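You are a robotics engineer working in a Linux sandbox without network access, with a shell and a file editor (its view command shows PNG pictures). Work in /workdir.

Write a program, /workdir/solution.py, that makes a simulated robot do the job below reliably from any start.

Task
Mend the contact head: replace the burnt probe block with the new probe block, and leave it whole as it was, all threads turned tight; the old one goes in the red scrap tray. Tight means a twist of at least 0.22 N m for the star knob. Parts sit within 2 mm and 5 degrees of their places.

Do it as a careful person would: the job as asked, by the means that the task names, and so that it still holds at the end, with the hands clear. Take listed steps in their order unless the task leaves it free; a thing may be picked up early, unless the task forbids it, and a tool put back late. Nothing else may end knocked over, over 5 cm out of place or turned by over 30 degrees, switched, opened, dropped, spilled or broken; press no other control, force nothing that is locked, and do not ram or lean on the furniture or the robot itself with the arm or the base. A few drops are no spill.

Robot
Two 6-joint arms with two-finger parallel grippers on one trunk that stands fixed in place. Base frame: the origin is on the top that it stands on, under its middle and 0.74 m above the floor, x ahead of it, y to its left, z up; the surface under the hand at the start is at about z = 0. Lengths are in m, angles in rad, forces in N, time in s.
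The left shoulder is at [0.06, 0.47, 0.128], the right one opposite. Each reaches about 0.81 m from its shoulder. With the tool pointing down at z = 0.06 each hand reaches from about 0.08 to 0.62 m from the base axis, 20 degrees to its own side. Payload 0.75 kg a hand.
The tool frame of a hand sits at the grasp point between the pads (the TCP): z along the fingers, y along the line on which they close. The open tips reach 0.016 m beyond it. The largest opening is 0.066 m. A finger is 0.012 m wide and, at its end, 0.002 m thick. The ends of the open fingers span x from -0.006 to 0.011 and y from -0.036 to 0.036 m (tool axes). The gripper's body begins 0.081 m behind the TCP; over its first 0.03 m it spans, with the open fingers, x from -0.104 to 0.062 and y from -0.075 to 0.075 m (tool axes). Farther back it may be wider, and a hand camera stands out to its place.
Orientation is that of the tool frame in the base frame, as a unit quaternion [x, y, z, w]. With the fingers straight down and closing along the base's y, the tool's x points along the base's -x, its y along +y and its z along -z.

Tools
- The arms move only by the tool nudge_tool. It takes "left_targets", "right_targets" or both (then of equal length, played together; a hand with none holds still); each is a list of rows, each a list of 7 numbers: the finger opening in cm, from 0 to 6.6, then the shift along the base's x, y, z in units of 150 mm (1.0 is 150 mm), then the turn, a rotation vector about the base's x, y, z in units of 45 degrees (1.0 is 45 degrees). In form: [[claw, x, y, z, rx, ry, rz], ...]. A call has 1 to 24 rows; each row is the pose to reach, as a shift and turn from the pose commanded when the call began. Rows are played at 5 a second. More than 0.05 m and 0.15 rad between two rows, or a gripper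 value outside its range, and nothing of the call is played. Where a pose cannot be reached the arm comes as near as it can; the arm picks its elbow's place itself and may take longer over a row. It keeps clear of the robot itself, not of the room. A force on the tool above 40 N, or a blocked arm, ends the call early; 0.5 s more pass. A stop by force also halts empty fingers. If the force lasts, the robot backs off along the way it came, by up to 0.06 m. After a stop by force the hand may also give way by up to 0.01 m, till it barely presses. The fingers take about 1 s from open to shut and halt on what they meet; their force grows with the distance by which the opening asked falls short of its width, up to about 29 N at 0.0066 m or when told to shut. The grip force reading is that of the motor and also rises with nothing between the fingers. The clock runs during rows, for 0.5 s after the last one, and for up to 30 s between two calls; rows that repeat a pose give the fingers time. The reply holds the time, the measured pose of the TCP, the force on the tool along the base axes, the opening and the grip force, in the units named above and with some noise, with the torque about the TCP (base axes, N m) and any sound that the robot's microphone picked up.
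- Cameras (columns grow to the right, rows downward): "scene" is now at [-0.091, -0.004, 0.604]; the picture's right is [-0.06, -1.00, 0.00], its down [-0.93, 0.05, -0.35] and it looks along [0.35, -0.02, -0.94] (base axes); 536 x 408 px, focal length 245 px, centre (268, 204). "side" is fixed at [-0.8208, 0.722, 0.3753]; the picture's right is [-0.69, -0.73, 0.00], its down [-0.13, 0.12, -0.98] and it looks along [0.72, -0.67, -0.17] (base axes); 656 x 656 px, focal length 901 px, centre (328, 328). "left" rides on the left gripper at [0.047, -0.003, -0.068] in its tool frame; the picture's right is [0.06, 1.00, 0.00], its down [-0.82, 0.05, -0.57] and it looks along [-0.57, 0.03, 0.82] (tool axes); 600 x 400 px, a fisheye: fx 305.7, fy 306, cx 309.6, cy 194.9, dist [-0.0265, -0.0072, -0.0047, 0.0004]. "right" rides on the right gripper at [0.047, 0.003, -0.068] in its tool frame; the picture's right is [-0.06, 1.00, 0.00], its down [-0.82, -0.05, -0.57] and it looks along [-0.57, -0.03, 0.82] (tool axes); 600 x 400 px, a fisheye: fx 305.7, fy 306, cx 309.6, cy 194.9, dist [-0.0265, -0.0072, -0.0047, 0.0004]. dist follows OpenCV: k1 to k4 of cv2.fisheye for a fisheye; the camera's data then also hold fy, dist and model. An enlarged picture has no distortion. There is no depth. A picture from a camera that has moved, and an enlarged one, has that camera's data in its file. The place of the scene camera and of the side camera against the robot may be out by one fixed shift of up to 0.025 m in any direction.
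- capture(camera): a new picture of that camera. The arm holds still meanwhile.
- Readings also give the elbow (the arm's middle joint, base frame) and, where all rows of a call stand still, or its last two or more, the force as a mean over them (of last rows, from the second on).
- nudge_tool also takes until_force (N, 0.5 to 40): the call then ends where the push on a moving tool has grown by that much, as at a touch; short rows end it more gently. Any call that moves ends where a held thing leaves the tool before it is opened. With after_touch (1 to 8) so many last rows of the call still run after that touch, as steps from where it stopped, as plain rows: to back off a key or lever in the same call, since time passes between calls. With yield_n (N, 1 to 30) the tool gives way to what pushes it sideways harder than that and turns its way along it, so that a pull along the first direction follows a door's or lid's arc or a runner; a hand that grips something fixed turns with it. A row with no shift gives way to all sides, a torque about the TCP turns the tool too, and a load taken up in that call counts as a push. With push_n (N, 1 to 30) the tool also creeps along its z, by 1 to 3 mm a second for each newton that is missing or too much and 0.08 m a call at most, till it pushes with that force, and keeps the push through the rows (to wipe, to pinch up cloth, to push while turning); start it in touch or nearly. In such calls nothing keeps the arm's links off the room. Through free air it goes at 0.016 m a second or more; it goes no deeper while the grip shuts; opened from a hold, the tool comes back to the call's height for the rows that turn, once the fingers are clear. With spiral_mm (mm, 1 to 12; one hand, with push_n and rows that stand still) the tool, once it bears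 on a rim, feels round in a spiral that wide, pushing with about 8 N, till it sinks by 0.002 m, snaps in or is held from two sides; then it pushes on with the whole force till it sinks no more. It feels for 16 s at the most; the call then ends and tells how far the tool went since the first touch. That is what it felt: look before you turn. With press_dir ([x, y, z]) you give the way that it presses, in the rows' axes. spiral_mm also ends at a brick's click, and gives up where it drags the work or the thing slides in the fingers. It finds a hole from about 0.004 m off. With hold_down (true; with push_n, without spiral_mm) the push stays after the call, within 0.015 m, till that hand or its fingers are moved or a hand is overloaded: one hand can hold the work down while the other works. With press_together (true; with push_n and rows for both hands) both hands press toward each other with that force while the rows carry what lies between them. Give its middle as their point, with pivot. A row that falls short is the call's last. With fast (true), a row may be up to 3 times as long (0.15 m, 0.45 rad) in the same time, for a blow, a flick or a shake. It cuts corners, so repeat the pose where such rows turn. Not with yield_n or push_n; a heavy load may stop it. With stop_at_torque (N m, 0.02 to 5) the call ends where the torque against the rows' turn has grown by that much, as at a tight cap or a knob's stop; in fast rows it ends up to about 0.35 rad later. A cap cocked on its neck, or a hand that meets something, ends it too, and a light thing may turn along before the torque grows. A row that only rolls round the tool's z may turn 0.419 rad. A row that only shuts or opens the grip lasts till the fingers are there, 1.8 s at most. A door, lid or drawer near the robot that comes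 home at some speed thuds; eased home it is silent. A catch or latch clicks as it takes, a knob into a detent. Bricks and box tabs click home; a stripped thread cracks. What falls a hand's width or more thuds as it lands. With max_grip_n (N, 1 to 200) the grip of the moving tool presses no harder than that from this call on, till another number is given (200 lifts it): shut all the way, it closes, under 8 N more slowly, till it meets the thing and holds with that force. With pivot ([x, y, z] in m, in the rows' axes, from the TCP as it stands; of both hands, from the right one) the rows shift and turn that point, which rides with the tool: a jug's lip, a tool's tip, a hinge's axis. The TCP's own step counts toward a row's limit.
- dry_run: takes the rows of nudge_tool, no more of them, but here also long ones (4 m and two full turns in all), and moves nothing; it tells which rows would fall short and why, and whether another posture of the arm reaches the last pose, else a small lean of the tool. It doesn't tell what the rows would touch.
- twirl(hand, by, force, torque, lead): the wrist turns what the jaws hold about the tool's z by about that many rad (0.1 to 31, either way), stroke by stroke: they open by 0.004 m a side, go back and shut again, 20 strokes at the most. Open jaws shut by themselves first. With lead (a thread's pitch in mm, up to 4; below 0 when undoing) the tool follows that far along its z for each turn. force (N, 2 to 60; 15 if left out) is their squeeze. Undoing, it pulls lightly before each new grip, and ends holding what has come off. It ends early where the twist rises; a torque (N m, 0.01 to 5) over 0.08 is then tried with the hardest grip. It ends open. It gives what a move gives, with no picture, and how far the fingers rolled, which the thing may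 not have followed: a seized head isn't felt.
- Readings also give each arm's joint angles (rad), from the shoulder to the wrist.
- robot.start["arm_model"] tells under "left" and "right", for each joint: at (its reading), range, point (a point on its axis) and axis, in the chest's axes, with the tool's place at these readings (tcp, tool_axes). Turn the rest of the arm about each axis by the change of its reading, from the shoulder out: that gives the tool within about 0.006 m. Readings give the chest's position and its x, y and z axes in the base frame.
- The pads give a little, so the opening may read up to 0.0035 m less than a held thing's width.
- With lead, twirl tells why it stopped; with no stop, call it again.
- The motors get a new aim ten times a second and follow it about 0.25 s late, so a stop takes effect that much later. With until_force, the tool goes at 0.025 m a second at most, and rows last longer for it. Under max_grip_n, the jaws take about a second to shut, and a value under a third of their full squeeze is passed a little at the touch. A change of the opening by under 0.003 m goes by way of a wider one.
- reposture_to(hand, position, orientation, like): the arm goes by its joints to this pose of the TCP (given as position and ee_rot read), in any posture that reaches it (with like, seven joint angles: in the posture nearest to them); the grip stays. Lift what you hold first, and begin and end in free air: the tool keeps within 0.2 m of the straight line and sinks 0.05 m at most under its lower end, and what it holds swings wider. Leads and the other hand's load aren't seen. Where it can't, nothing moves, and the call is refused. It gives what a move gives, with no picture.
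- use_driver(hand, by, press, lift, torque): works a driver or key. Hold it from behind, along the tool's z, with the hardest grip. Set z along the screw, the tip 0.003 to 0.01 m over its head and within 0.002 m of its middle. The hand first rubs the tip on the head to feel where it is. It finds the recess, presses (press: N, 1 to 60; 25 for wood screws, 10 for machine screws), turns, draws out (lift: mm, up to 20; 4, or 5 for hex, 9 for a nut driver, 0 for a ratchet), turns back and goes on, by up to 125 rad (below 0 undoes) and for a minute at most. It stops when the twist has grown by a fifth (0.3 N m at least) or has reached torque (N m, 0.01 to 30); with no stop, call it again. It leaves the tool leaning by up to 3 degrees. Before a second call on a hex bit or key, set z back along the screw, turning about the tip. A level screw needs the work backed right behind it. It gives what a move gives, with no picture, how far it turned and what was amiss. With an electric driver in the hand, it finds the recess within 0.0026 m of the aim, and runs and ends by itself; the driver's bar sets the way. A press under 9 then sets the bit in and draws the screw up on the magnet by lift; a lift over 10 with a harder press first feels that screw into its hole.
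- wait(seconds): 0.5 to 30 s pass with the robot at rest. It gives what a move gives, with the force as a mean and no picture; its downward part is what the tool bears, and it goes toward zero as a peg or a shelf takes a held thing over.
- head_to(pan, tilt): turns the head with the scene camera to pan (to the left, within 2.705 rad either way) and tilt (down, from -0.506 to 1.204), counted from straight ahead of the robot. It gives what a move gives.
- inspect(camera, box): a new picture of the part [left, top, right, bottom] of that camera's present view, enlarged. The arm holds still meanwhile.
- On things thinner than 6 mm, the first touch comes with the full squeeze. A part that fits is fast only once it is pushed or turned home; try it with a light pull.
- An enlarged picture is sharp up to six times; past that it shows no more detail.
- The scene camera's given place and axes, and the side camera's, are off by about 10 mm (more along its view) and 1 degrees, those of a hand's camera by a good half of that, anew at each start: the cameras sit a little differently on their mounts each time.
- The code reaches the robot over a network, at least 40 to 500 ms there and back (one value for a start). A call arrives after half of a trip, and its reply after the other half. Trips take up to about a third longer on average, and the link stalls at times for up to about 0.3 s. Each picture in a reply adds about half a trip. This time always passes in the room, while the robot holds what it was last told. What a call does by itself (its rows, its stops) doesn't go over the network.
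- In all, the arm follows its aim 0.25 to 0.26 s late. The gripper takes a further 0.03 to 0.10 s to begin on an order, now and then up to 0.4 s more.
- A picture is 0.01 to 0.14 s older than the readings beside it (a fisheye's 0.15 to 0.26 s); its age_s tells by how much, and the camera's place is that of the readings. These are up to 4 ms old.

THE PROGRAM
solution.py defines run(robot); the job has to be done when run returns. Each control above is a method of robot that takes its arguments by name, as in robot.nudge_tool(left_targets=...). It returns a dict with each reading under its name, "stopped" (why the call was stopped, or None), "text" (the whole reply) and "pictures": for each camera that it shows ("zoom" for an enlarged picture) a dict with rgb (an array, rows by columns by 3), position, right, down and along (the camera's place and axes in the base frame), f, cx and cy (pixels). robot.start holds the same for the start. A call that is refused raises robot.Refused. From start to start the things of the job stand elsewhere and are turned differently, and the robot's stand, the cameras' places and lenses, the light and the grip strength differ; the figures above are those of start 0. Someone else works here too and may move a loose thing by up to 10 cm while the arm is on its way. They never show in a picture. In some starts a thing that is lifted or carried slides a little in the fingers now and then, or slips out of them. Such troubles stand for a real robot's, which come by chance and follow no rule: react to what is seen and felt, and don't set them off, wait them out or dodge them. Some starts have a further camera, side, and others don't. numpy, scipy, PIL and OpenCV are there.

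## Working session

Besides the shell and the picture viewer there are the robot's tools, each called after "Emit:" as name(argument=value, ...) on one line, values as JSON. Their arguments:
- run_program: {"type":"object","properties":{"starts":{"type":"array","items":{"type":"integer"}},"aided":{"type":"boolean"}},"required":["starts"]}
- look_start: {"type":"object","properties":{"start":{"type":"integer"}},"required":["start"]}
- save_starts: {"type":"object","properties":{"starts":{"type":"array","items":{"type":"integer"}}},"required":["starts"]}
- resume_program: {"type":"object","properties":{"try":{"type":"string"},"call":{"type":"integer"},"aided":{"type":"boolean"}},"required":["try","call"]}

Start 0 reads:
time: 0.0
left_position: [0.2855, 0.0436, 0.2658]
left_ee_rot: [0.003, 1.0, 0.01, -0.005]
left_ft_force: [0.7, 0.1, 0.0]
left_wrist_torque: [0.0, 0.05, 0.0]
left_gripper_width: 0.0662
left_grasp_force: 0.0
left_joint angles: [1.084, 0.56, 0.0, 0.62, 0.0, 1.986, 1.079]
left_elbow: [0.1567, 0.2853, 0.3515]
right_position: [0.2966, -0.2953, 0.2906]
right_ee_rot: [-0.002, 1.0, -0.004, -0.007]
right_ft_force: [-0.5, 0.4, 0.0]
right_wrist_torque: [0.01, -0.02, 0.0]
right_gripper_width: 0.066
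right_grasp_force: 0.0
right_joint angles: [0.635, -0.187, 0.0, 1.567, 0.002, 1.778, 0.63]
right_elbow: [0.0603, -0.4679, 0.4363]
chest position: [-0.0, 0.0001, 0.1281]
chest axes: [[1.0, 0.0004, 0.0], [-0.0004, 1.0, 0.0], [0.0, 0.0, 1.0]]
head pan, tilt: [-0.058, 1.211]
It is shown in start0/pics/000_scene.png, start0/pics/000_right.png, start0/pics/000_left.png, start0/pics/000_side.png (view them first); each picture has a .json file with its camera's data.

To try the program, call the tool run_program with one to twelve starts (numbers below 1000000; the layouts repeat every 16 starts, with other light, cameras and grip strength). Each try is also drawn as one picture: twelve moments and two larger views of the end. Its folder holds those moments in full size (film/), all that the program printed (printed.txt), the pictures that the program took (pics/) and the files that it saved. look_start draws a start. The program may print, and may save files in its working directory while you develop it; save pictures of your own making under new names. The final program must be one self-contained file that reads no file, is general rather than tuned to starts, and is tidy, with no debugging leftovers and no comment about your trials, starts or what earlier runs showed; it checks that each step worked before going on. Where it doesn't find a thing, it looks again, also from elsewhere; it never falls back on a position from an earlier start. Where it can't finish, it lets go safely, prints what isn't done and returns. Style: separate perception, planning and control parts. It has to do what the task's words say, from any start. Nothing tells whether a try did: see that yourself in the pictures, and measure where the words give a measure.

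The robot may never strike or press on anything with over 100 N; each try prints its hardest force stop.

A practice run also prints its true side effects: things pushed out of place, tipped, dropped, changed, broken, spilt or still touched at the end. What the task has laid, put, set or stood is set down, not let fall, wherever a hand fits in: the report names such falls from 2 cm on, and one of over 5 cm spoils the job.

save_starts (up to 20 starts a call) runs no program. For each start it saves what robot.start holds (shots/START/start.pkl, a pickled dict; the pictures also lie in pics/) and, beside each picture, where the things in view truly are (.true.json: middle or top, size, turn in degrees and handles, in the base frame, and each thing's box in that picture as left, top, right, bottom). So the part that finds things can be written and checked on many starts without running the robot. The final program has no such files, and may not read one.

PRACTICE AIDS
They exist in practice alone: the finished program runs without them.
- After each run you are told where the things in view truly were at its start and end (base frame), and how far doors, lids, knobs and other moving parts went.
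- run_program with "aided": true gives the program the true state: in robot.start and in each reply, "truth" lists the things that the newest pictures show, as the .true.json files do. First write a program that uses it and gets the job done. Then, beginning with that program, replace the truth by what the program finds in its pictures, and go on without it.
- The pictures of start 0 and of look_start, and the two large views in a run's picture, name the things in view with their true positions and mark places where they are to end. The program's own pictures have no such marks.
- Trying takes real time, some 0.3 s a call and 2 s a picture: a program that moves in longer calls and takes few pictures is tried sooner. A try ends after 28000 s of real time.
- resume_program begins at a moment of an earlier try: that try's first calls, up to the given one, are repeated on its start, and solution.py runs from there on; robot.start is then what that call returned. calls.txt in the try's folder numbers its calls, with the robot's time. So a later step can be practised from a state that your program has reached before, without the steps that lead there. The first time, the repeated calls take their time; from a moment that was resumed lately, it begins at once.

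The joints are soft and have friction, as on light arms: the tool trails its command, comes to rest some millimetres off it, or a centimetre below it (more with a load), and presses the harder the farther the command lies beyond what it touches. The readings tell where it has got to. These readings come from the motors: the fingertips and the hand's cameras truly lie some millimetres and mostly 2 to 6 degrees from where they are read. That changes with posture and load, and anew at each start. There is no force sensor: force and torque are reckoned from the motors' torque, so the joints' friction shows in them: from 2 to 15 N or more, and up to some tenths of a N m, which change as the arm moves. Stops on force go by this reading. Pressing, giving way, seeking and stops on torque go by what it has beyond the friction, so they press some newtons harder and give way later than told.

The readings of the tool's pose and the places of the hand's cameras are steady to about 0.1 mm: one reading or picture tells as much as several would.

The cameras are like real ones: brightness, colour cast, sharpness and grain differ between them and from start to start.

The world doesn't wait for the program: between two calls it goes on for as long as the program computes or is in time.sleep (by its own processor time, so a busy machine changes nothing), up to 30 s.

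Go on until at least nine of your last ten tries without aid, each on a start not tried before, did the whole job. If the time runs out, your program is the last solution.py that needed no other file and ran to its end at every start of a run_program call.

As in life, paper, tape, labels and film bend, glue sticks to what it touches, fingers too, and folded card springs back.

```bash
cd /workdir; ls -laR . | head -50; for f in start0/pics/*.json; do echo $f; cat $f; echo; done; nproc; free -g; python3 -V
```

```text
.:
total 16
drwxr-xr-x  4 agent agent 4096 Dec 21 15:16 .
drwxr-xr-x 22 root  root  4096 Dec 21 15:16 ..
drwxr-xr-x  2 agent agent 4096 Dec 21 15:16 pics
drwxr-xr-x  3 agent agent 4096 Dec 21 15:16 start0

./pics:
total 8
drwxr-xr-x 2 agent agent 4096 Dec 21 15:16 .
drwxr-xr-x 4 agent agent 4096 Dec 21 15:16 ..

./start0:
total 12
drwxr-xr-x 3 agent agent 4096 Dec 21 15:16 .
drwxr-xr-x 4 agent agent 4096 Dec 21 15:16 ..
drwxr-xr-x 2 agent agent 4096 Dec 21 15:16 pics

./start0/pics:
total 1476
drwxr-xr-x 2 agent agent   4096 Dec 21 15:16 .
drwxr-xr-x 3 agent agent   4096 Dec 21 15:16 ..
-rw-r--r-- 1 agent agent    275 Jan  1  1970 000_left.json
-rw-r--r-- 1 agent agent 305359 Jan  1  1970 000_left.png
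-rw-r--r-- 1 agent agent    276 Jan  1  1970 000_right.json
-rw-r--r-- 1 agent agent 297414 Jan  1  1970 000_right.png
-rw-r--r-- 1 agent agent    197 Jan  1  1970 000_scene.json
-rw-r--r-- 1 agent agent 292850 Jan  1  1970 000_scene.png
-rw-r--r-- 1 agent agent    199 Jan  1  1970 000_side.json
-rw-r--r-- 1 agent agent 585520 Jan  1  1970 000_side.png
start0/pics/000_left.json
{"position": [0.2395, 0.0397, 0.3345], "right": [-0.0542, 0.9983, 0.0213], "down": [0.8233, 0.0326, 0.5668], "along": [0.565, 0.0482, -0.8237], "f": 305.7, "cx": 309.6, "cy": 194.9, "fy": 306.0, "dist": [-0.0265, -0.0072, -0.0047, 0.0004], "model": "fisheye", "age_s": 0.181}
start0/pics/000_right.json
{"position": [0.25, -0.2926, 0.3605], "right": [0.0554, 0.9984, -0.0092], "down": [0.8255, -0.0407, 0.5628], "along": [0.5616, -0.0388, -0.8265], "f": 305.7, "cx": 309.6, "cy": 194.9, "fy": 306.0, "dist": [-0.0265, -0.0072, -0.0047, 0.0004], "model": "fisheye", "age_s": 0.19}
start0/pics/000_scene.json
{"position": [-0.091, -0.004, 0.604], "right": [-0.0575, -0.9983, 0.0], "down": [-0.9344, 0.0538, -0.3521], "along": [0.3515, -0.0203, -0.936], "f": 245.0, "cx": 268.0, "cy": 204.0, "age_s": 0.027}
start0/pics/000_side.json
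{"position": [-0.8208, 0.722, 0.3753], "right": [-0.6852, -0.7284, 0.0], "down": [-0.1263, 0.1188, -0.9848], "along": [0.7173, -0.6748, -0.1734], "f": 901.2, "cx": 328.0, "cy": 328.0, "age_s": 0.115}
2
               total        used        free      shared  buff/cache   available
Mem:               3           0           3           0           0           3
Swap:              0           0           0
Python 3.13.15
```

View /workdir/start0/pics/000_scene.png

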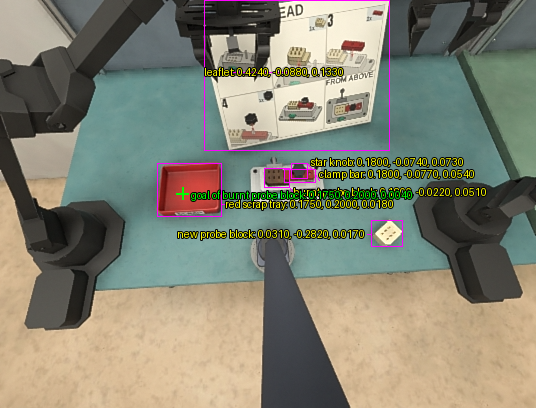

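View /workdir/start0/pics/000_right.png

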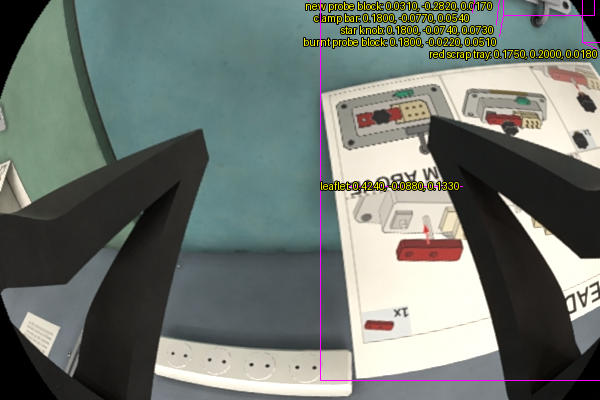

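View /workdir/start0/pics/000_left.png

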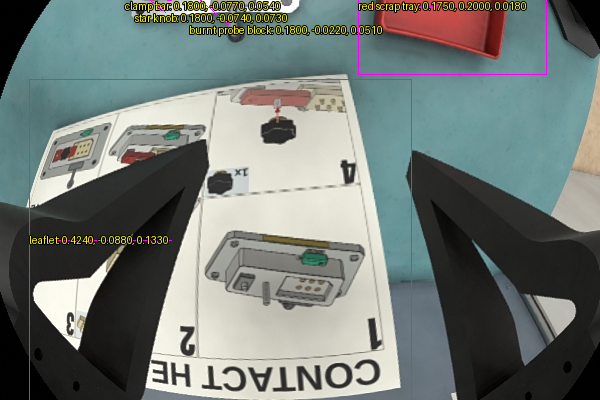

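View /workdir/start0/pics/000_side.png

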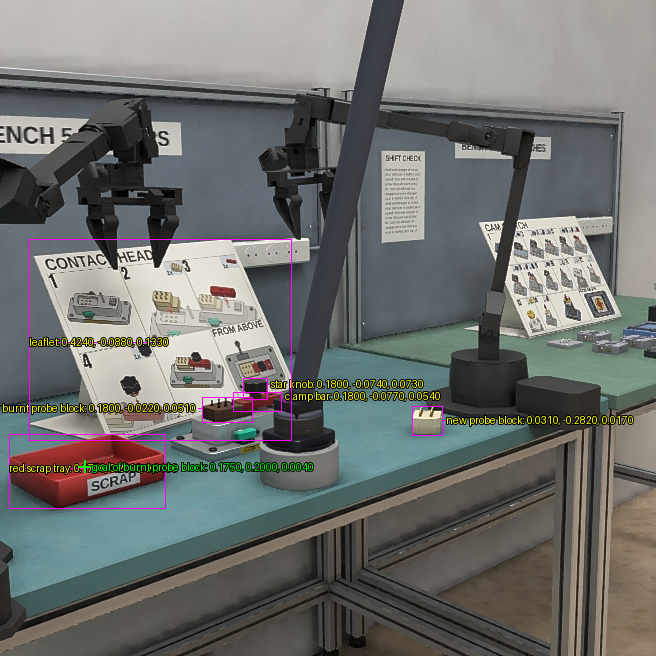

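Emit:
save_starts(starts=[0,1,2,3,4,5,6,7,8,9,10,11,12,13,14,15])

```text
shots/0: start.pkl, pics/000_scene.true.json, pics/000_right.true.json, pics/000_left.true.json, pics/000_side.true.json
shots/1: start.pkl, pics/000_scene.true.json, pics/000_right.true.json, pics/000_left.true.json, pics/000_side.true.json
shots/2: start.pkl, pics/000_scene.true.json, pics/000_right.true.json, pics/000_left.true.json, pics/000_side.true.json
shots/3: start.pkl, pics/000_scene.true.json, pics/000_right.true.json, pics/000_left.true.json, pics/000_side.true.json
shots/4: start.pkl, pics/000_scene.true.json, pics/000_right.true.json, pics/000_left.true.json, pics/000_side.true.json
shots/5: start.pkl, pics/000_scene.true.json, pics/000_right.true.json, pics/000_left.true.json, pics/000_side.true.json
shots/6: start.pkl, pics/000_scene.true.json, pics/000_right.true.json, pics/000_left.true.json, pics/000_side.true.json
shots/7: start.pkl, pics/000_scene.true.json, pics/000_right.true.json, pics/000_left.true.json, pics/000_side.true.json
shots/8: start.pkl, pics/000_scene.true.json, pics/000_right.true.json, pics/000_left.true.json, pics/000_side.true.json
shots/9: start.pkl, pics/000_scene.true.json, pics/000_right.true.json, pics/000_left.true.json, pics/000_side.true.json
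shots/10: start.pkl, pics/000_scene.true.json, pics/000_right.true.json, pics/000_left.true.json, pics/000_side.true.json
shots/11: start.pkl, pics/000_scene.true.json, pics/000_right.true.json, pics/000_left.true.json, pics/000_side.true.json
shots/12: start.pkl, pics/000_scene.true.json, pics/000_right.true.json, pics/000_left.true.json, pics/000_side.true.json
shots/13: start.pkl, pics/000_scene.true.json, pics/000_right.true.json, pics/000_left.true.json, pics/000_side.true.json
shots/14: start.pkl, pics/000_scene.true.json, pics/000_right.true.json, pics/000_left.true.json, pics/000_side.true.json
shots/15: start.pkl, pics/000_scene.true.json, pics/000_right.true.json, pics/000_left.true.json, pics/000_side.true.json
```

```bash
cd /workdir; ls shots/0 shots/0/pics; cat shots/0/pics/000_scene.true.json; echo; python3 -c "
import pickle
d=pickle.load(open('shots/0/start.pkl','rb'))
for k,v in d.items():
    if k=='pictures':
        for c,p in v.items(): print(c,{a:(b if a!='rgb' else b.shape) for a,b in p.items()})
    else: print(k,':',v)
"; pip list 2>/dev/null
```

```text
shots/0:
pics
start.pkl

shots/0/pics:
000_left.json
000_left.png
000_left.true.json
000_right.json
000_right.png
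000_right.true.json
000_scene.json
000_scene.png
000_scene.true.json
000_side.json
000_side.png
000_side.true.json
{"time_s": 0.0, "things": [{"name": "new probe block", "centre": [0.031, -0.282, 0.017], "size": [0.06, 0.04, 0.034], "yaw": -54.0, "tilt": 0, "foot_top_z": [0.0, 0.034], "box": [371, 220, 402, 246]}, {"name": "clamp bar", "centre": [0.18, -0.077, 0.054], "size": [0.074, 0.026, 0.012], "yaw": -90.0, "tilt": 0, "foot_top_z": [0.048, 0.06], "box": [284, 169, 315, 182]}, {"name": "star knob", "centre": [0.18, -0.074, 0.073], "size": [0.036, 0.031, 0.025], "yaw": -90.0, "tilt": 0, "foot_top_z": [0.06, 0.085], "box": [291, 163, 307, 178]}, {"name": "burnt probe block", "centre": [0.18, -0.022, 0.051], "size": [0.06, 0.04, 0.034], "yaw": -90.0, "tilt": 0, "foot_top_z": [0.034, 0.068], "box": [264, 168, 289, 187]}, {"name": "scrap tray", "top": [0.175, 0.2, 0.004], "size": [0.142, 0.122], "yaw": -90.0}, {"name": "leaflet", "centre": [0.424, -0.088, 0.133], "size": [0.42, 0.193, 0.265], "yaw": -80.0, "tilt": 0, "foot_top_z": [0.0, 0.265], "box": [204, 0, 389, 150]}, {"name": "red scrap tray", "centre": [0.175, 0.2, 0.018], "size": [0.15, 0.13, 0.035], "yaw": -90.0, "tilt": 0, "foot_top_z": [0.0, 0.035], "box": [157, 163, 221, 216]}]}
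stopped : None
text : time: 0.0
left_position: [0.2855, 0.0436, 0.2658]
left_ee_rot: [0.003, 1.0, 0.01, -0.005]
left_ft_force: [0.7, 0.1, 0.0]
left_wrist_torque: [0.0, 0.05, 0.0]
left_gripper_width: 0.0662
left_grasp_force: 0.0
left_joint angles: [1.084, 0.56, 0.0, 0.62, 0.0, 1.986, 1.079]
left_elbow: [0.1567, 0.2853, 0.3515]
right_position: [0.2966, -0.2953, 0.2906]
right_ee_rot: [-0.002, 1.0, -0.004, -0.007]
right_ft_force: [-0.5, 0.4, 0.0]
right_wrist_torque: [0.01, -0.02, 0.0]
right_gripper_width: 0.066
right_grasp_force: 0.0
right_joint angles: [0.635, -0.187, 0.0, 1.567, 0.002, 1.778, 0.63]
right_elbow: [0.0603, -0.4679, 0.4363]
chest position: [-0.0, 0.0001, 0.1281]
chest axes: [[1.0, 0.0004, 0.0], [-0.0004, 1.0, 0.0], [0.0, 0.0, 1.0]]
head pan, tilt: [-0.058, 1.211]
time : 0.0
left_position : [0.2855, 0.0436, 0.2658]
left_ee_rot : [0.003, 1.0, 0.01, -0.005]
left_ft_force : [0.7, 0.1, 0.0]
left_wrist_torque : [0.0, 0.05, 0.0]
left_gripper_width : 0.0662
left_grasp_force : 0.0
left_joint angles : [1.084, 0.56, 0.0, 0.62, 0.0, 1.986, 1.079]
left_elbow : [0.1567, 0.2853, 0.3515]
right_position : [0.2966, -0.2953, 0.2906]
right_ee_rot : [-0.002, 1.0, -0.004, -0.007]
right_ft_force : [-0.5, 0.4, 0.0]
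right_wrist_torque : [0.01, -0.02, 0.0]
right_gripper_width : 0.066
right_grasp_force : 0.0
right_joint angles : [0.635, -0.187, 0.0, 1.567, 0.002, 1.778, 0.63]
right_elbow : [0.0603, -0.4679, 0.4363]
chest position : [-0.0, 0.0001, 0.1281]
chest axes : [[1.0, 0.0004, 0.0], [-0.0004, 1.0, 0.0], [0.0, 0.0, 1.0]]
head pan, tilt : [-0.058, 1.211]
scene {'position': array([-0.091, -0.004,  0.604]), 'right': array([-0.0575, -0.9983,  0.    ]), 'down': array([-0.9344,  0.0538, -0.3521]), 'along': array([ 0.3515, -0.0203, -0.936 ]), 'f': 245.0, 'cx': 268.0, 'cy': 204.0, 'age_s': 0.027, 'rgb': (408, 536, 3)}
right {'position': array([ 0.25  , -0.2926,  0.3605]), 'right': array([ 0.0554,  0.9984, -0.0092]), 'down': array([ 0.8255, -0.0407,  0.5628]), 'along': array([ 0.5616, -0.0388, -0.8265]), 'f': 305.7, 'cx': 309.6, 'cy': 194.9, 'fy': 306.0, 'dist': array([-0.0265, -0.0072, -0.0047,  0.0004]), 'model': 'fisheye', 'age_s': 0.19, 'rgb': (400, 600, 3)}
left {'position': array([0.2395, 0.0397, 0.3345]), 'right': array([-0.0542,  0.9983,  0.0213]), 'down': array([0.8233, 0.0326, 0.5668]), 'along': array([ 0.565 ,  0.0482, -0.8237]), 'f': 305.7, 'cx': 309.6, 'cy': 194.9, 'fy': 306.0, 'dist': array([-0.0265, -0.0072, -0.0047,  0.0004]), 'model': 'fisheye', 'age_s': 0.181, 'rgb': (400, 600, 3)}
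side {'position': array([-0.8208,  0.722 ,  0.3753]), 'right': array([-0.6852, -0.7284,  0.    ]), 'down': array([-0.1263,  0.1188, -0.9848]), 'along': array([ 0.7173, -0.6748, -0.1734]), 'f': 901.2, 'cx': 328.0, 'cy': 328.0, 'age_s': 0.115, 'rgb': (656, 656, 3)}
arm_model : {'left': {'at': [1.08437, 0.5599, 0.0, 0.61889, 0.00087, 1.98549, 1.07792], 'range': [[-3.05433, 3.05433], [-1.81514, 1.22173], [0.0, 0.0], [0.03491, 3.10669], [-3.05433, 3.05433], [-1.8326, 2.19911], [-3.05433, 3.05433]], 'point': [[0.06, 0.47, -0.048], [0.06, 0.47, 0.0], [0.06, 0.47, 0.0], [0.1581, 0.2846, 0.2226], [0.2445, 0.1212, 0.299], [0.2876, 0.0395, 0.3372], [0.2865, 0.0415, 0.2325]], 'axis': [[0.0, 0.0, -1.0], [0.884, 0.4674, 0.0], [0.0, 0.0, 0.0], [0.884, 0.4674, 0.0], [-0.432, 0.8169, -0.3821], [0.8842, 0.4672, -0.0008], [0.0113, -0.0197, 0.9997]], 'slides': [False, False, False, False, False, False, False], 'tcp': [0.2855, 0.0434, 0.1376], 'tool_axes': [[-0.9999, 0.0059, 0.0106], [0.0061, 0.9998, 0.0196], [-0.0105, 0.0197, -0.9998]]}, 'right': {'at': [0.6346, -0.18675, 0.0, 1.568, 0.00192, 1.77832, 0.63041], 'range': [[-3.05433, 3.05433], [-1.81514, 1.22173], [0.0, 0.0], [0.03491, 3.10669], [-3.05433, 3.05433], [-1.8326, 2.19911], [-3.05433, 3.05433]], 'point': [[0.06, -0.47, -0.048], [0.06, -0.47, 0.0], [0.06, -0.47, 0.0], [0.0623, -0.4683, 0.3059], [0.2204, -0.3519, 0.3435], [0.2995, -0.2937, 0.3624], [0.2979, -0.2946, 0.2577]], 'axis': [[0.0, 0.0, 1.0], [-0.5929, 0.8053, 0.0], [0.0, 0.0, 0.0], [-0.5929, 0.8053, 0.0], [0.7909, 0.5822, 0.1884], [-0.5931, 0.8051, 0.0018], [-0.0156, -0.0092, -0.9998]], 'slides': [False, False, False, False, False, False, False], 'tcp': [0.2965, -0.2955, 0.1627], 'tool_axes': [[-0.9999, -0.0037, 0.0148], [-0.0039, 1.0, -0.0091], [-0.0148, -0.0092, -0.9998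]]}}
```

```bash
cd /workdir; python3 -c "
import json,glob,pickle
for s in range(16):
    t=json.load(open(f'shots/{s}/pics/000_scene.true.json'))
    d=pickle.load(open(f'shots/{s}/start.pkl','rb'))
    print(s, list(d['pictures']), d['left_position'], d['right_position'], d['head pan, tilt'], d['pictures']['scene']['position'], d['pictures']['scene']['f'])
    for x in t['things']:
        print('   ',x['name'],x.get('centre',x.get('top')),x['size'],x['yaw'])
"; python3 -c "import cv2,scipy,numpy,PIL;print(cv2.__version__,scipy.__version__,numpy.__version__)"; python3 -c "import matplotlib"; python3 -c "import torch"; python3 -c "import sklearn"; python3 -c "import mujoco"; which gcc g++
```

```text
0 ['scene', 'right', 'left', 'side'] [0.2855, 0.0436, 0.2658] [0.2966, -0.2953, 0.2906] [-0.058, 1.211] [-0.091 -0.004  0.604] 245.0
    new probe block [0.031, -0.282, 0.017] [0.06, 0.04, 0.034] -54.0
    clamp bar [0.18, -0.077, 0.054] [0.074, 0.026, 0.012] -90.0
    star knob [0.18, -0.074, 0.073] [0.036, 0.031, 0.025] -90.0
    burnt probe block [0.18, -0.022, 0.051] [0.06, 0.04, 0.034] -90.0
    scrap tray [0.175, 0.2, 0.004] [0.142, 0.122] -90.0
    leaflet [0.424, -0.088, 0.133] [0.42, 0.193, 0.265] -80.0
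    red scrap tray [0.175, 0.2, 0.018] [0.15, 0.13, 0.035] -90.0
1 ['scene', 'right', 'left', 'side'] [0.3007, 0.471, 0.3205] [0.2972, -0.2956, 0.3262] [-0.176, 1.201] [-0.0906 -0.0124  0.6048] 260.6
    new probe block [0.116, -0.343, 0.017] [0.06, 0.04, 0.034] 132.0
    clamp bar [0.13, -0.077, 0.054] [0.074, 0.026, 0.012] -90.0
    star knob [0.13, -0.074, 0.073] [0.036, 0.031, 0.025] -90.0
    burnt probe block [0.13, -0.022, 0.051] [0.06, 0.04, 0.034] -90.0
    scrap tray [0.125, 0.2, 0.004] [0.142, 0.122] -90.0
    leaflet [0.406, 0.054, 0.133] [0.42, 0.193, 0.265] -95.0
    red scrap tray [0.125, 0.2, 0.018] [0.15, 0.13, 0.035] -90.0
2 ['scene', 'right', 'left', 'side'] [0.341, 0.0907, 0.2378] [0.3417, -0.2402, 0.2404] [0.049, 1.103] [-0.0791  0.004   0.6122] 229.2
    new probe block [0.269, -0.108, 0.017] [0.06, 0.04, 0.034] 34.0
    clamp bar [0.18, -0.077, 0.054] [0.074, 0.026, 0.012] -90.0
    star knob [0.18, -0.074, 0.073] [0.036, 0.031, 0.025] -90.0
    burnt probe block [0.18, -0.022, 0.051] [0.06, 0.04, 0.034] -90.0
    scrap tray [0.175, 0.2, 0.004] [0.142, 0.122] -90.0
    leaflet [0.45, 0.044, 0.133] [0.42, 0.193, 0.265] -85.0
    red scrap tray [0.175, 0.2, 0.018] [0.15, 0.13, 0.035] -90.0
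3 ['scene', 'right', 'left', 'side'] [0.303, 0.1834, 0.2401] [0.3305, -0.1226, 0.2387] [0.468, 1.201] [-0.0972  0.0317  0.6048] 271.2
    new probe block [0.068, -0.131, 0.017] [0.06, 0.04, 0.034] -171.0
    clamp bar [0.13, -0.027, 0.054] [0.074, 0.026, 0.012] -90.0
    star knob [0.13, -0.024, 0.073] [0.036, 0.031, 0.025] -90.0
    burnt probe block [0.13, 0.028, 0.051] [0.06, 0.04, 0.034] -90.0
    scrap tray [0.125, 0.25, 0.004] [0.142, 0.122] -90.0
    leaflet [0.346, -0.005, 0.133] [0.42, 0.193, 0.265] -86.0
    red scrap tray [0.125, 0.25, 0.018] [0.15, 0.13, 0.035] -90.0
4 ['scene', 'right', 'left', 'side'] [0.3116, 0.1662, 0.2393] [0.2802, -0.065, 0.2736] [0.346, 1.161] [-0.0896  0.0252  0.6076] 209.6
    new probe block [0.154, -0.125, 0.017] [0.06, 0.04, 0.034] 175.0
    clamp bar [0.18, -0.027, 0.054] [0.074, 0.026, 0.012] -90.0
    star knob [0.18, -0.024, 0.073] [0.036, 0.031, 0.025] -90.0
    burnt probe block [0.18, 0.028, 0.051] [0.06, 0.04, 0.034] -90.0
    scrap tray [0.175, 0.25, 0.004] [0.142, 0.122] -90.0
    red scrap tray [0.175, 0.25, 0.018] [0.15, 0.13, 0.035] -90.0
    leaflet [0.501, -0.021, 0.133] [0.42, 0.193, 0.265] -96.0
5 ['scene', 'right', 'left', 'side'] [0.3501, 0.0443, 0.2379] [0.3515, -0.2249, 0.2402] [0.014, 1.201] [-0.0896  0.0011  0.6048] 256.9
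    new probe block [0.163, -0.257, 0.017] [0.06, 0.04, 0.034] -5.0
    clamp bar [0.18, -0.077, 0.054] [0.074, 0.026, 0.012] -90.0
    star knob [0.18, -0.074, 0.073] [0.036, 0.031, 0.025] -90.0
    burnt probe block [0.18, -0.022, 0.051] [0.06, 0.04, 0.034] -90.0
    scrap tray [0.175, 0.2, 0.004] [0.142, 0.122] -90.0
    leaflet [0.47, -0.019, 0.133] [0.42, 0.193, 0.265] -94.0
    red scrap tray [0.175, 0.2, 0.018] [0.15, 0.13, 0.035] -90.0
6 ['scene', 'right', 'left', 'side'] [0.3191, 0.1534, 0.2633] [0.2703, -0.1003, 0.2878] [0.23, 1.094] [-0.0803  0.0187  0.6129] 274.7
    new probe block [0.304, -0.006, 0.017] [0.06, 0.04, 0.034] -11.0
    clamp bar [0.18, -0.077, 0.054] [0.074, 0.026, 0.012] -90.0
    star knob [0.18, -0.074, 0.073] [0.036, 0.031, 0.025] -90.0
    burnt probe block [0.18, -0.022, 0.051] [0.06, 0.04, 0.034] -90.0
    scrap tray [0.175, 0.2, 0.004] [0.142, 0.122] -90.0
    leaflet [0.484, -0.122, 0.133] [0.42, 0.193, 0.265] -87.0
    red scrap tray [0.175, 0.2, 0.018] [0.15, 0.13, 0.035] -90.0
7 ['scene', 'right', 'left', 'side'] [0.2858, 0.0331, 0.2383] [0.337, -0.2471, 0.2405] [-0.337, 1.201] [-0.0935 -0.0232  0.6048] 218.7
    new probe block [0.055, -0.232, 0.017] [0.06, 0.04, 0.034] -66.0
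    clamp bar [0.18, -0.077, 0.054] [0.074, 0.026, 0.012] -90.0
    star knob [0.18, -0.074, 0.073] [0.036, 0.031, 0.025] -90.0
    burnt probe block [0.18, -0.022, 0.051] [0.06, 0.04, 0.034] -90.0
    scrap tray [0.175, 0.2, 0.004] [0.142, 0.122] -90.0
    leaflet [0.449, -0.127, 0.133] [0.42, 0.193, 0.265] -77.0
    red scrap tray [0.175, 0.2, 0.018] [0.15, 0.13, 0.035] -90.0
8 ['scene', 'right', 'left', 'side'] [0.3508, 0.0439, 0.2411] [0.3372, -0.247, 0.2651] [-0.065, 1.14] [-0.083  -0.005   0.6093] 219.5
    new probe block [0.103, -0.296, 0.017] [0.06, 0.04, 0.034] -143.0
    clamp bar [0.18, -0.077, 0.054] [0.074, 0.026, 0.012] -90.0
    star knob [0.18, -0.074, 0.073] [0.036, 0.031, 0.025] -90.0
    burnt probe block [0.18, -0.022, 0.051] [0.06, 0.04, 0.034] -90.0
    scrap tray [0.175, 0.2, 0.004] [0.142, 0.122] -90.0
    leaflet [0.475, -0.081, 0.133] [0.42, 0.193, 0.265] -83.0
    red scrap tray [0.175, 0.2, 0.018] [0.15, 0.13, 0.035] -90.0
9 ['scene', 'right', 'left', 'side'] [0.3489, 0.0542, 0.2373] [0.3551, -0.2192, 0.2397] [0.356, 1.201] [-0.0939  0.0245  0.6048] 223.5
    new probe block [0.066, -0.182, 0.017] [0.06, 0.04, 0.034] 173.0
    clamp bar [0.18, -0.077, 0.054] [0.074, 0.026, 0.012] -90.0
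    star knob [0.18, -0.074, 0.073] [0.036, 0.031, 0.025] -90.0
    burnt probe block [0.18, -0.022, 0.051] [0.06, 0.04, 0.034] -90.0
    scrap tray [0.175, 0.2, 0.004] [0.142, 0.122] -90.0
    leaflet [0.424, -0.177, 0.133] [0.42, 0.193, 0.265] -96.0
    red scrap tray [0.175, 0.2, 0.018] [0.15, 0.13, 0.035] -90.0
10 ['scene', 'right', 'left', 'side'] [0.2858, 0.0391, 0.2728] [0.3497, -0.2286, 0.2406] [0.03, 1.108] [-0.0796  0.0023  0.6117] 204.9
    new probe block [0.25, -0.272, 0.017] [0.06, 0.04, 0.034] 161.0
    clamp bar [0.18, -0.077, 0.054] [0.074, 0.026, 0.012] -90.0
    star knob [0.18, -0.074, 0.073] [0.036, 0.031, 0.025] -90.0
    burnt probe block [0.18, -0.022, 0.051] [0.06, 0.04, 0.034] -90.0
    scrap tray [0.175, 0.2, 0.004] [0.142, 0.122] -90.0
    leaflet [0.416, 0.048, 0.133] [0.42, 0.193, 0.265] -88.0
    red scrap tray [0.175, 0.2, 0.018] [0.15, 0.13, 0.035] -90.0
11 ['scene', 'right', 'left', 'side'] [0.3964, 0.4686, 0.3021] [0.3281, -0.3681, 0.3086] [-0.161, 1.201] [-0.0905 -0.0113  0.6048] 235.7
    new probe block [0.02, -0.306, 0.017] [0.06, 0.04, 0.034] -29.0
    clamp bar [0.13, -0.077, 0.054] [0.074, 0.026, 0.012] -90.0
    star knob [0.13, -0.074, 0.073] [0.036, 0.031, 0.025] -90.0
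    burnt probe block [0.13, -0.022, 0.051] [0.06, 0.04, 0.034] -90.0
    scrap tray [0.125, 0.2, 0.004] [0.142, 0.122] -90.0
    leaflet [0.378, -0.156, 0.133] [0.42, 0.193, 0.265] -99.0
12 ['scene', 'right', 'left', 'side'] [0.2864, 0.0315, 0.2383] [0.3469, -0.2322, 0.24] [-0.22, 1.134] [-0.0842 -0.017   0.6096] 243.7
    new probe block [0.092, -0.225, 0.017] [0.06, 0.04, 0.034] -25.0
    clamp bar [0.18, -0.077, 0.054] [0.074, 0.026, 0.012] -90.0
    star knob [0.18, -0.074, 0.073] [0.036, 0.031, 0.025] -90.0
    burnt probe block [0.18, -0.022, 0.051] [0.06, 0.04, 0.034] -90.0
    scrap tray [0.175, 0.2, 0.004] [0.142, 0.122] -90.0
    leaflet [0.487, -0.089, 0.133] [0.42, 0.193, 0.265] -84.0
    red scrap tray [0.175, 0.2, 0.018] [0.15, 0.13, 0.035] -90.0
13 ['scene', 'right', 'left', 'side'] [0.3316, 0.1214, 0.2388] [0.3361, -0.1062, 0.2639] [0.017, 1.086] [-0.0771  0.0014  0.6137] 233.2
    new probe block [0.173, -0.227, 0.017] [0.06, 0.04, 0.034] -75.0
    clamp bar [0.13, -0.027, 0.054] [0.074, 0.026, 0.012] -90.0
    star knob [0.13, -0.024, 0.073] [0.036, 0.031, 0.025] -90.0
    burnt probe block [0.13, 0.028, 0.051] [0.06, 0.04, 0.034] -90.0
    scrap tray [0.125, 0.25, 0.004] [0.142, 0.122] -90.0
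    leaflet [0.359, -0.019, 0.133] [0.42, 0.193, 0.265] -97.0
    red scrap tray [0.125, 0.25, 0.018] [0.15, 0.13, 0.035] -90.0
14 ['scene', 'right', 'left', 'side'] [0.2878, 0.0113, 0.2377] [0.3415, -0.3229, 0.2973] [0.08, 0.988] [-0.0678  0.0075  0.6221] 200.2
    new probe block [0.117, -0.279, 0.017] [0.06, 0.04, 0.034] 177.0
    clamp bar [0.18, -0.077, 0.054] [0.074, 0.026, 0.012] -90.0
    star knob [0.18, -0.074, 0.073] [0.036, 0.031, 0.025] -90.0
    burnt probe block [0.18, -0.022, 0.051] [0.06, 0.04, 0.034] -90.0
    scrap tray [0.175, 0.2, 0.004] [0.142, 0.122] -90.0
    leaflet [0.424, -0.048, 0.133] [0.42, 0.193, 0.265] -108.0
    red scrap tray [0.175, 0.2, 0.018] [0.15, 0.13, 0.035] -90.0
15 ['scene', 'right', 'left', 'side'] [0.2887, 0.0137, 0.2415] [0.4068, -0.3855, 0.2407] [0.25, 1.189] [-0.0905  0.0178  0.6056] 258.8
    new probe block [0.171, -0.224, 0.017] [0.06, 0.04, 0.034] -88.0
    clamp bar [0.13, -0.077, 0.054] [0.074, 0.026, 0.012] -90.0
    star knob [0.13, -0.074, 0.073] [0.036, 0.031, 0.025] -90.0
    burnt probe block [0.13, -0.022, 0.051] [0.06, 0.04, 0.034] -90.0
    scrap tray [0.125, 0.2, 0.004] [0.142, 0.122] -90.0
    leaflet [0.365, 0.068, 0.133] [0.42, 0.193, 0.265] -98.0
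    red scrap tray [0.125, 0.2, 0.018] [0.15, 0.13, 0.035] -90.0
4.12.0 1.16.1 2.3.5Traceback (most recent call last):
  File "<string>", line 1, in <module>
    import matplotlib
ModuleNotFoundError: No module named 'matplotlib'
Traceback (most recent call last):
  File "<string>", line 1, in <module>
    import torch
ModuleNotFoundError: No module named 'torch'
Traceback (most recent call last):
  File "<string>", line 1, in <module>
    import sklearn
ModuleNotFoundError: No module named 'sklearn'
which: no gcc in (/usr/local/sbin:/usr/local/bin:/usr/sbin:/usr/bin:/sbin:/bin)
which: no g++ in (/usr/local/sbin:/usr/local/bin:/usr/sbin:/usr/bin:/sbin:/bin)
```

```bash
cd /workdir; python3 -c "
import pickle,numpy as np,cv2
ims=[]
for s in range(16):
    d=pickle.load(open(f'shots/{s}/start.pkl','rb'))
    im=d['pictures']['scene']['rgb'].copy()
    cv2.putText(im,str(s),(5,395),0,1,(255,0,0),2)
    ims.append(im)
for k in range(2):
  g=np.vstack([np.hstack(ims[k*8+i*3:min(k*8+8,k*8+i*3+3)]+([np.zeros_like(ims[0])] if i==2 else [])) for i in range(3)])
  cv2.imwrite(f'/tmp/g{k}.png',g[:,:,::-1])
"
```

```text
(no output)
```

View /tmp/g0.png

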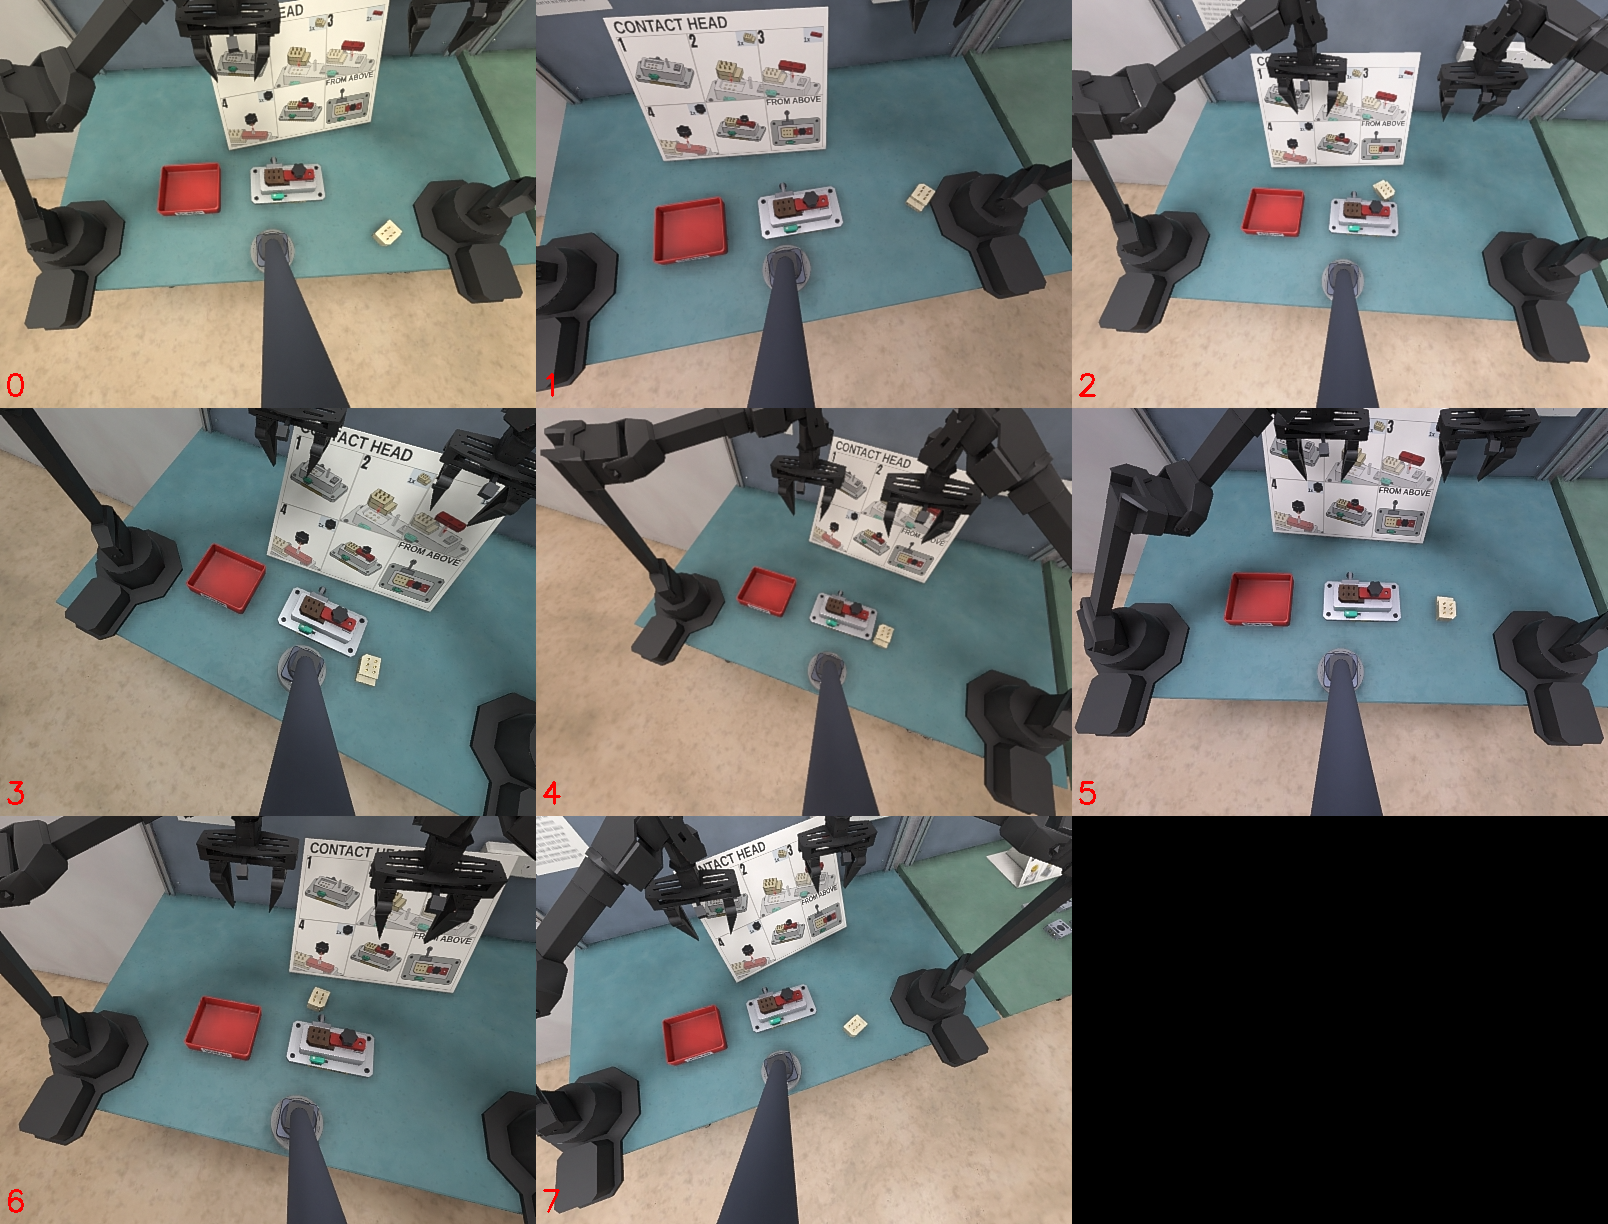

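View /tmp/g1.png

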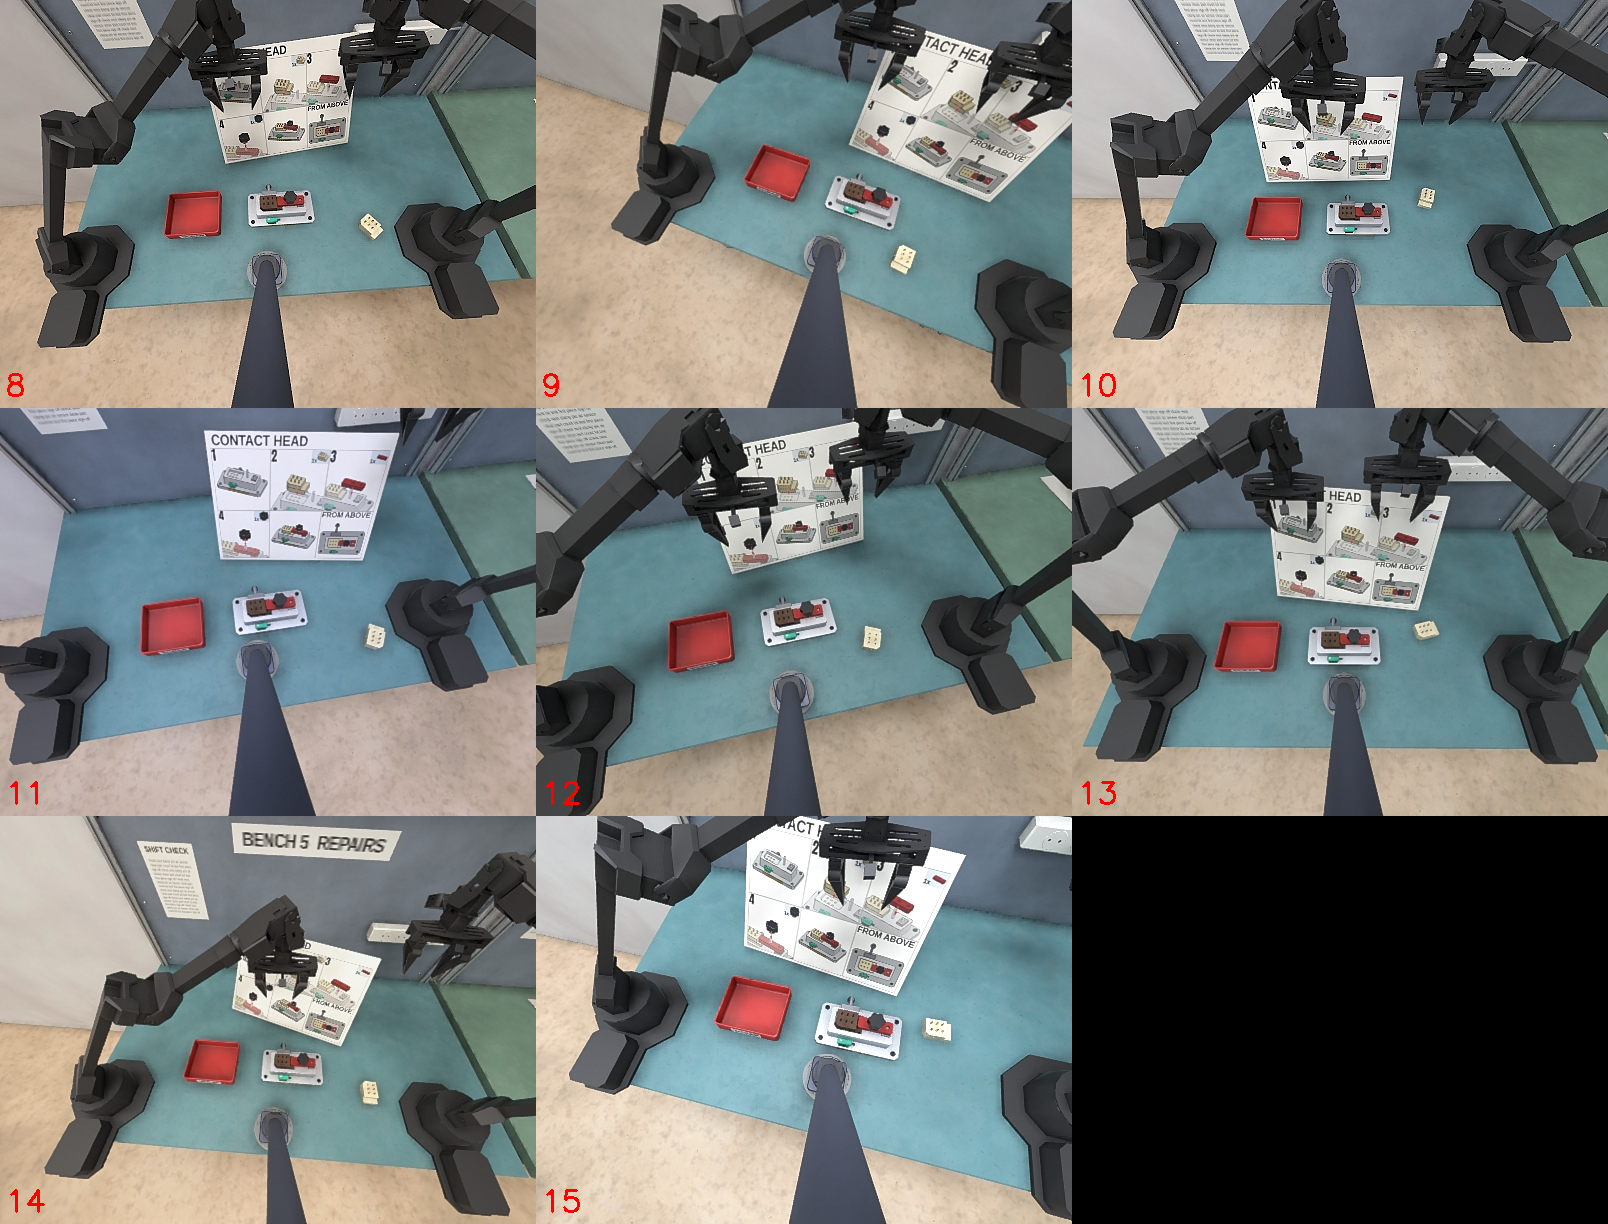

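```bash
cd /workdir; cat > solution.py <<'E'
import numpy as np, cv2
def sv(n,p): cv2.imwrite(n+'.png',p['rgb'][:,:,::-1])
def run(robot):
    print([m for m in dir(robot) if not m.startswith('_')])
    for n,b in dict(l1=[70,10,190,100],l2=[160,10,300,105],l3=[95,90,215,165],l4=[180,90,300,160],head=[215,170,315,245],blk=[360,175,410,220]).items():
        r=robot.inspect(camera='scene',box=b)
        print(r['text'][:300]); print({k:v for k,v in r['pictures']['zoom'].items() if k!='rgb'}, r['pictures']['zoom']['rgb'].shape)
    r=robot.capture(camera='side'); print(r.keys())
    r=robot.inspect(camera='side',box=[130,350,330,500])
    print(r.get('truth'))
E
```

```text
(no output)
```

Emit:
run_program(starts=[1], aided=true)

```text
start 1: the program ran to its end; ended at 6 s after 8 calls; force stops 0; side effects: none; picture: runs/002_start1/film.png
truly, at the start (base frame, m): new probe block middle [0.116, -0.343, 0.017], turned 132.0 degrees; clamp bar middle [0.13, -0.077, 0.054], turned -90.0 degrees; star knob middle [0.13, -0.074, 0.073], turned -90.0 degrees; burnt probe block middle [0.13, -0.022, 0.051], turned -90.0 degrees; scrap tray top [0.125, 0.2, 0.004], turned -90.0 degrees; leaflet middle [0.406, 0.054, 0.133], turned -95.0 degrees; red scrap tray middle [0.125, 0.2, 0.018], turned -90.0 degrees
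truly, at the end (base frame, m): new probe block middle [0.116, -0.343, 0.017], turned 132.0 degrees; clamp bar middle [0.13, -0.077, 0.054], turned -90.0 degrees; star knob middle [0.13, -0.074, 0.073], turned -90.0 degrees; burnt probe block middle [0.13, -0.022, 0.051], turned -90.0 degrees; scrap tray top [0.125, 0.2, 0.004], turned -90.0 degrees; leaflet middle [0.406, 0.054, 0.133], turned -95.0 degrees; red scrap tray middle [0.125, 0.2, 0.018], turned -90.0 degrees
, 3)
3.83 times; it has an f, cx and cy of its own
{'position': array([-0.0906, -0.0124,  0.6048]), 'right': array([-0.1756, -0.9845,  0.    ]), 'down': array([-0.9175,  0.1637, -0.3624]), 'along': array([ 0.3567, -0.0636, -0.932 ]), 'f': 997.8, 'cx': 413.5, 'cy': 764.9, 'age_s': 0.044} (408, 536, 3)
4.47 times; it has an f, cx and cy of its own
{'position': array([-0.0906, -0.0124,  0.6048]), 'right': array([-0.1756, -0.9845,  0.    ]), 'down': array([-0.9175,  0.1637, -0.3624]), 'along': array([ 0.3567, -0.0636, -0.932 ]), 'f': 1164.0, 'cx': 772.7, 'cy': 545.7, 'age_s': 0.028} (408, 536, 3)
4.47 times; it has an f, cx and cy of its own
{'position': array([-0.0906, -0.0124,  0.6048]), 'right': array([-0.1756, -0.9845,  0.    ]), 'down': array([-0.9175,  0.1637, -0.3624]), 'along': array([ 0.3567, -0.0636, -0.932 ]), 'f': 1164.0, 'cx': 393.1, 'cy': 556.9, 'age_s': 0.033} (408, 536, 3)
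5.36 times; it has an f, cx and cy of its own
{'position': array([-0.0906, -0.0124,  0.6048]), 'right': array([-0.1756, -0.9845,  0.    ]), 'down': array([-0.9175,  0.1637, -0.3624]), 'along': array([ 0.3567, -0.0636, -0.932 ]), 'f': 1396.9, 'cx': 284.1, 'cy': 185.2, 'age_s': 0.051} (408, 536, 3)
9.07 times; it has an f, cx and cy of its own
{'position': array([-0.0906, -0.0124,  0.6048]), 'right': array([-0.1756, -0.9845,  0.    ]), 'down': array([-0.9175,  0.1637, -0.3624]), 'along': array([ 0.3567, -0.0636, -0.932 ]), 'f': 2362.8, 'cx': -792.8, 'cy': 262.9, 'age_s': 0.039} (408, 536, 3)
dict_keys(['stopped', 'text', 'taken', 'truth', 'pictures'])
[{'name': 'new probe block', 'centre': [0.116, -0.343, 0.017], 'size': [0.06, 0.04, 0.034], 'yaw': 132.0, 'tilt': 0, 'foot_top_z': [0.0, 0.034]}, {'name': 'clamp bar', 'centre': [0.13, -0.077, 0.054], 'size': [0.074, 0.026, 0.012], 'yaw': -90.0, 'tilt': 0, 'foot_top_z': [0.048, 0.06]}, {'name': 'star knob', 'centre': [0.13, -0.074, 0.073], 'size': [0.036, 0.031, 0.025], 'yaw': -90.0, 'tilt': 0, 'foot_top_z': [0.06, 0.085]}, {'name': 'burnt probe block', 'centre': [0.13, -0.022, 0.051], 'size': [0.06, 0.04, 0.034], 'yaw': -90.0, 'tilt': 0, 'foot_top_z': [0.034, 0.068]}, {'name': 'scrap tray', 'top': [0.125, 0.2, 0.004], 'size': [0.142, 0.122], 'yaw': -90.0}, {'name': 'leaflet', 'centre': [0.406, 0.054, 0.133], 'size': [0.42, 0.193, 0.265], 'yaw': -95.0, 'tilt': 0, 'foot_top_z': [0.0, 0.265]}, {'name': 'red scrap tray', 'centre': [0.125, 0.2, 0.018], 'size': [0.15, 0.13, 0.035], 'yaw': -90.0, 'tilt': 0, 'foot_top_z': [0.0, 0.035]}]
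```

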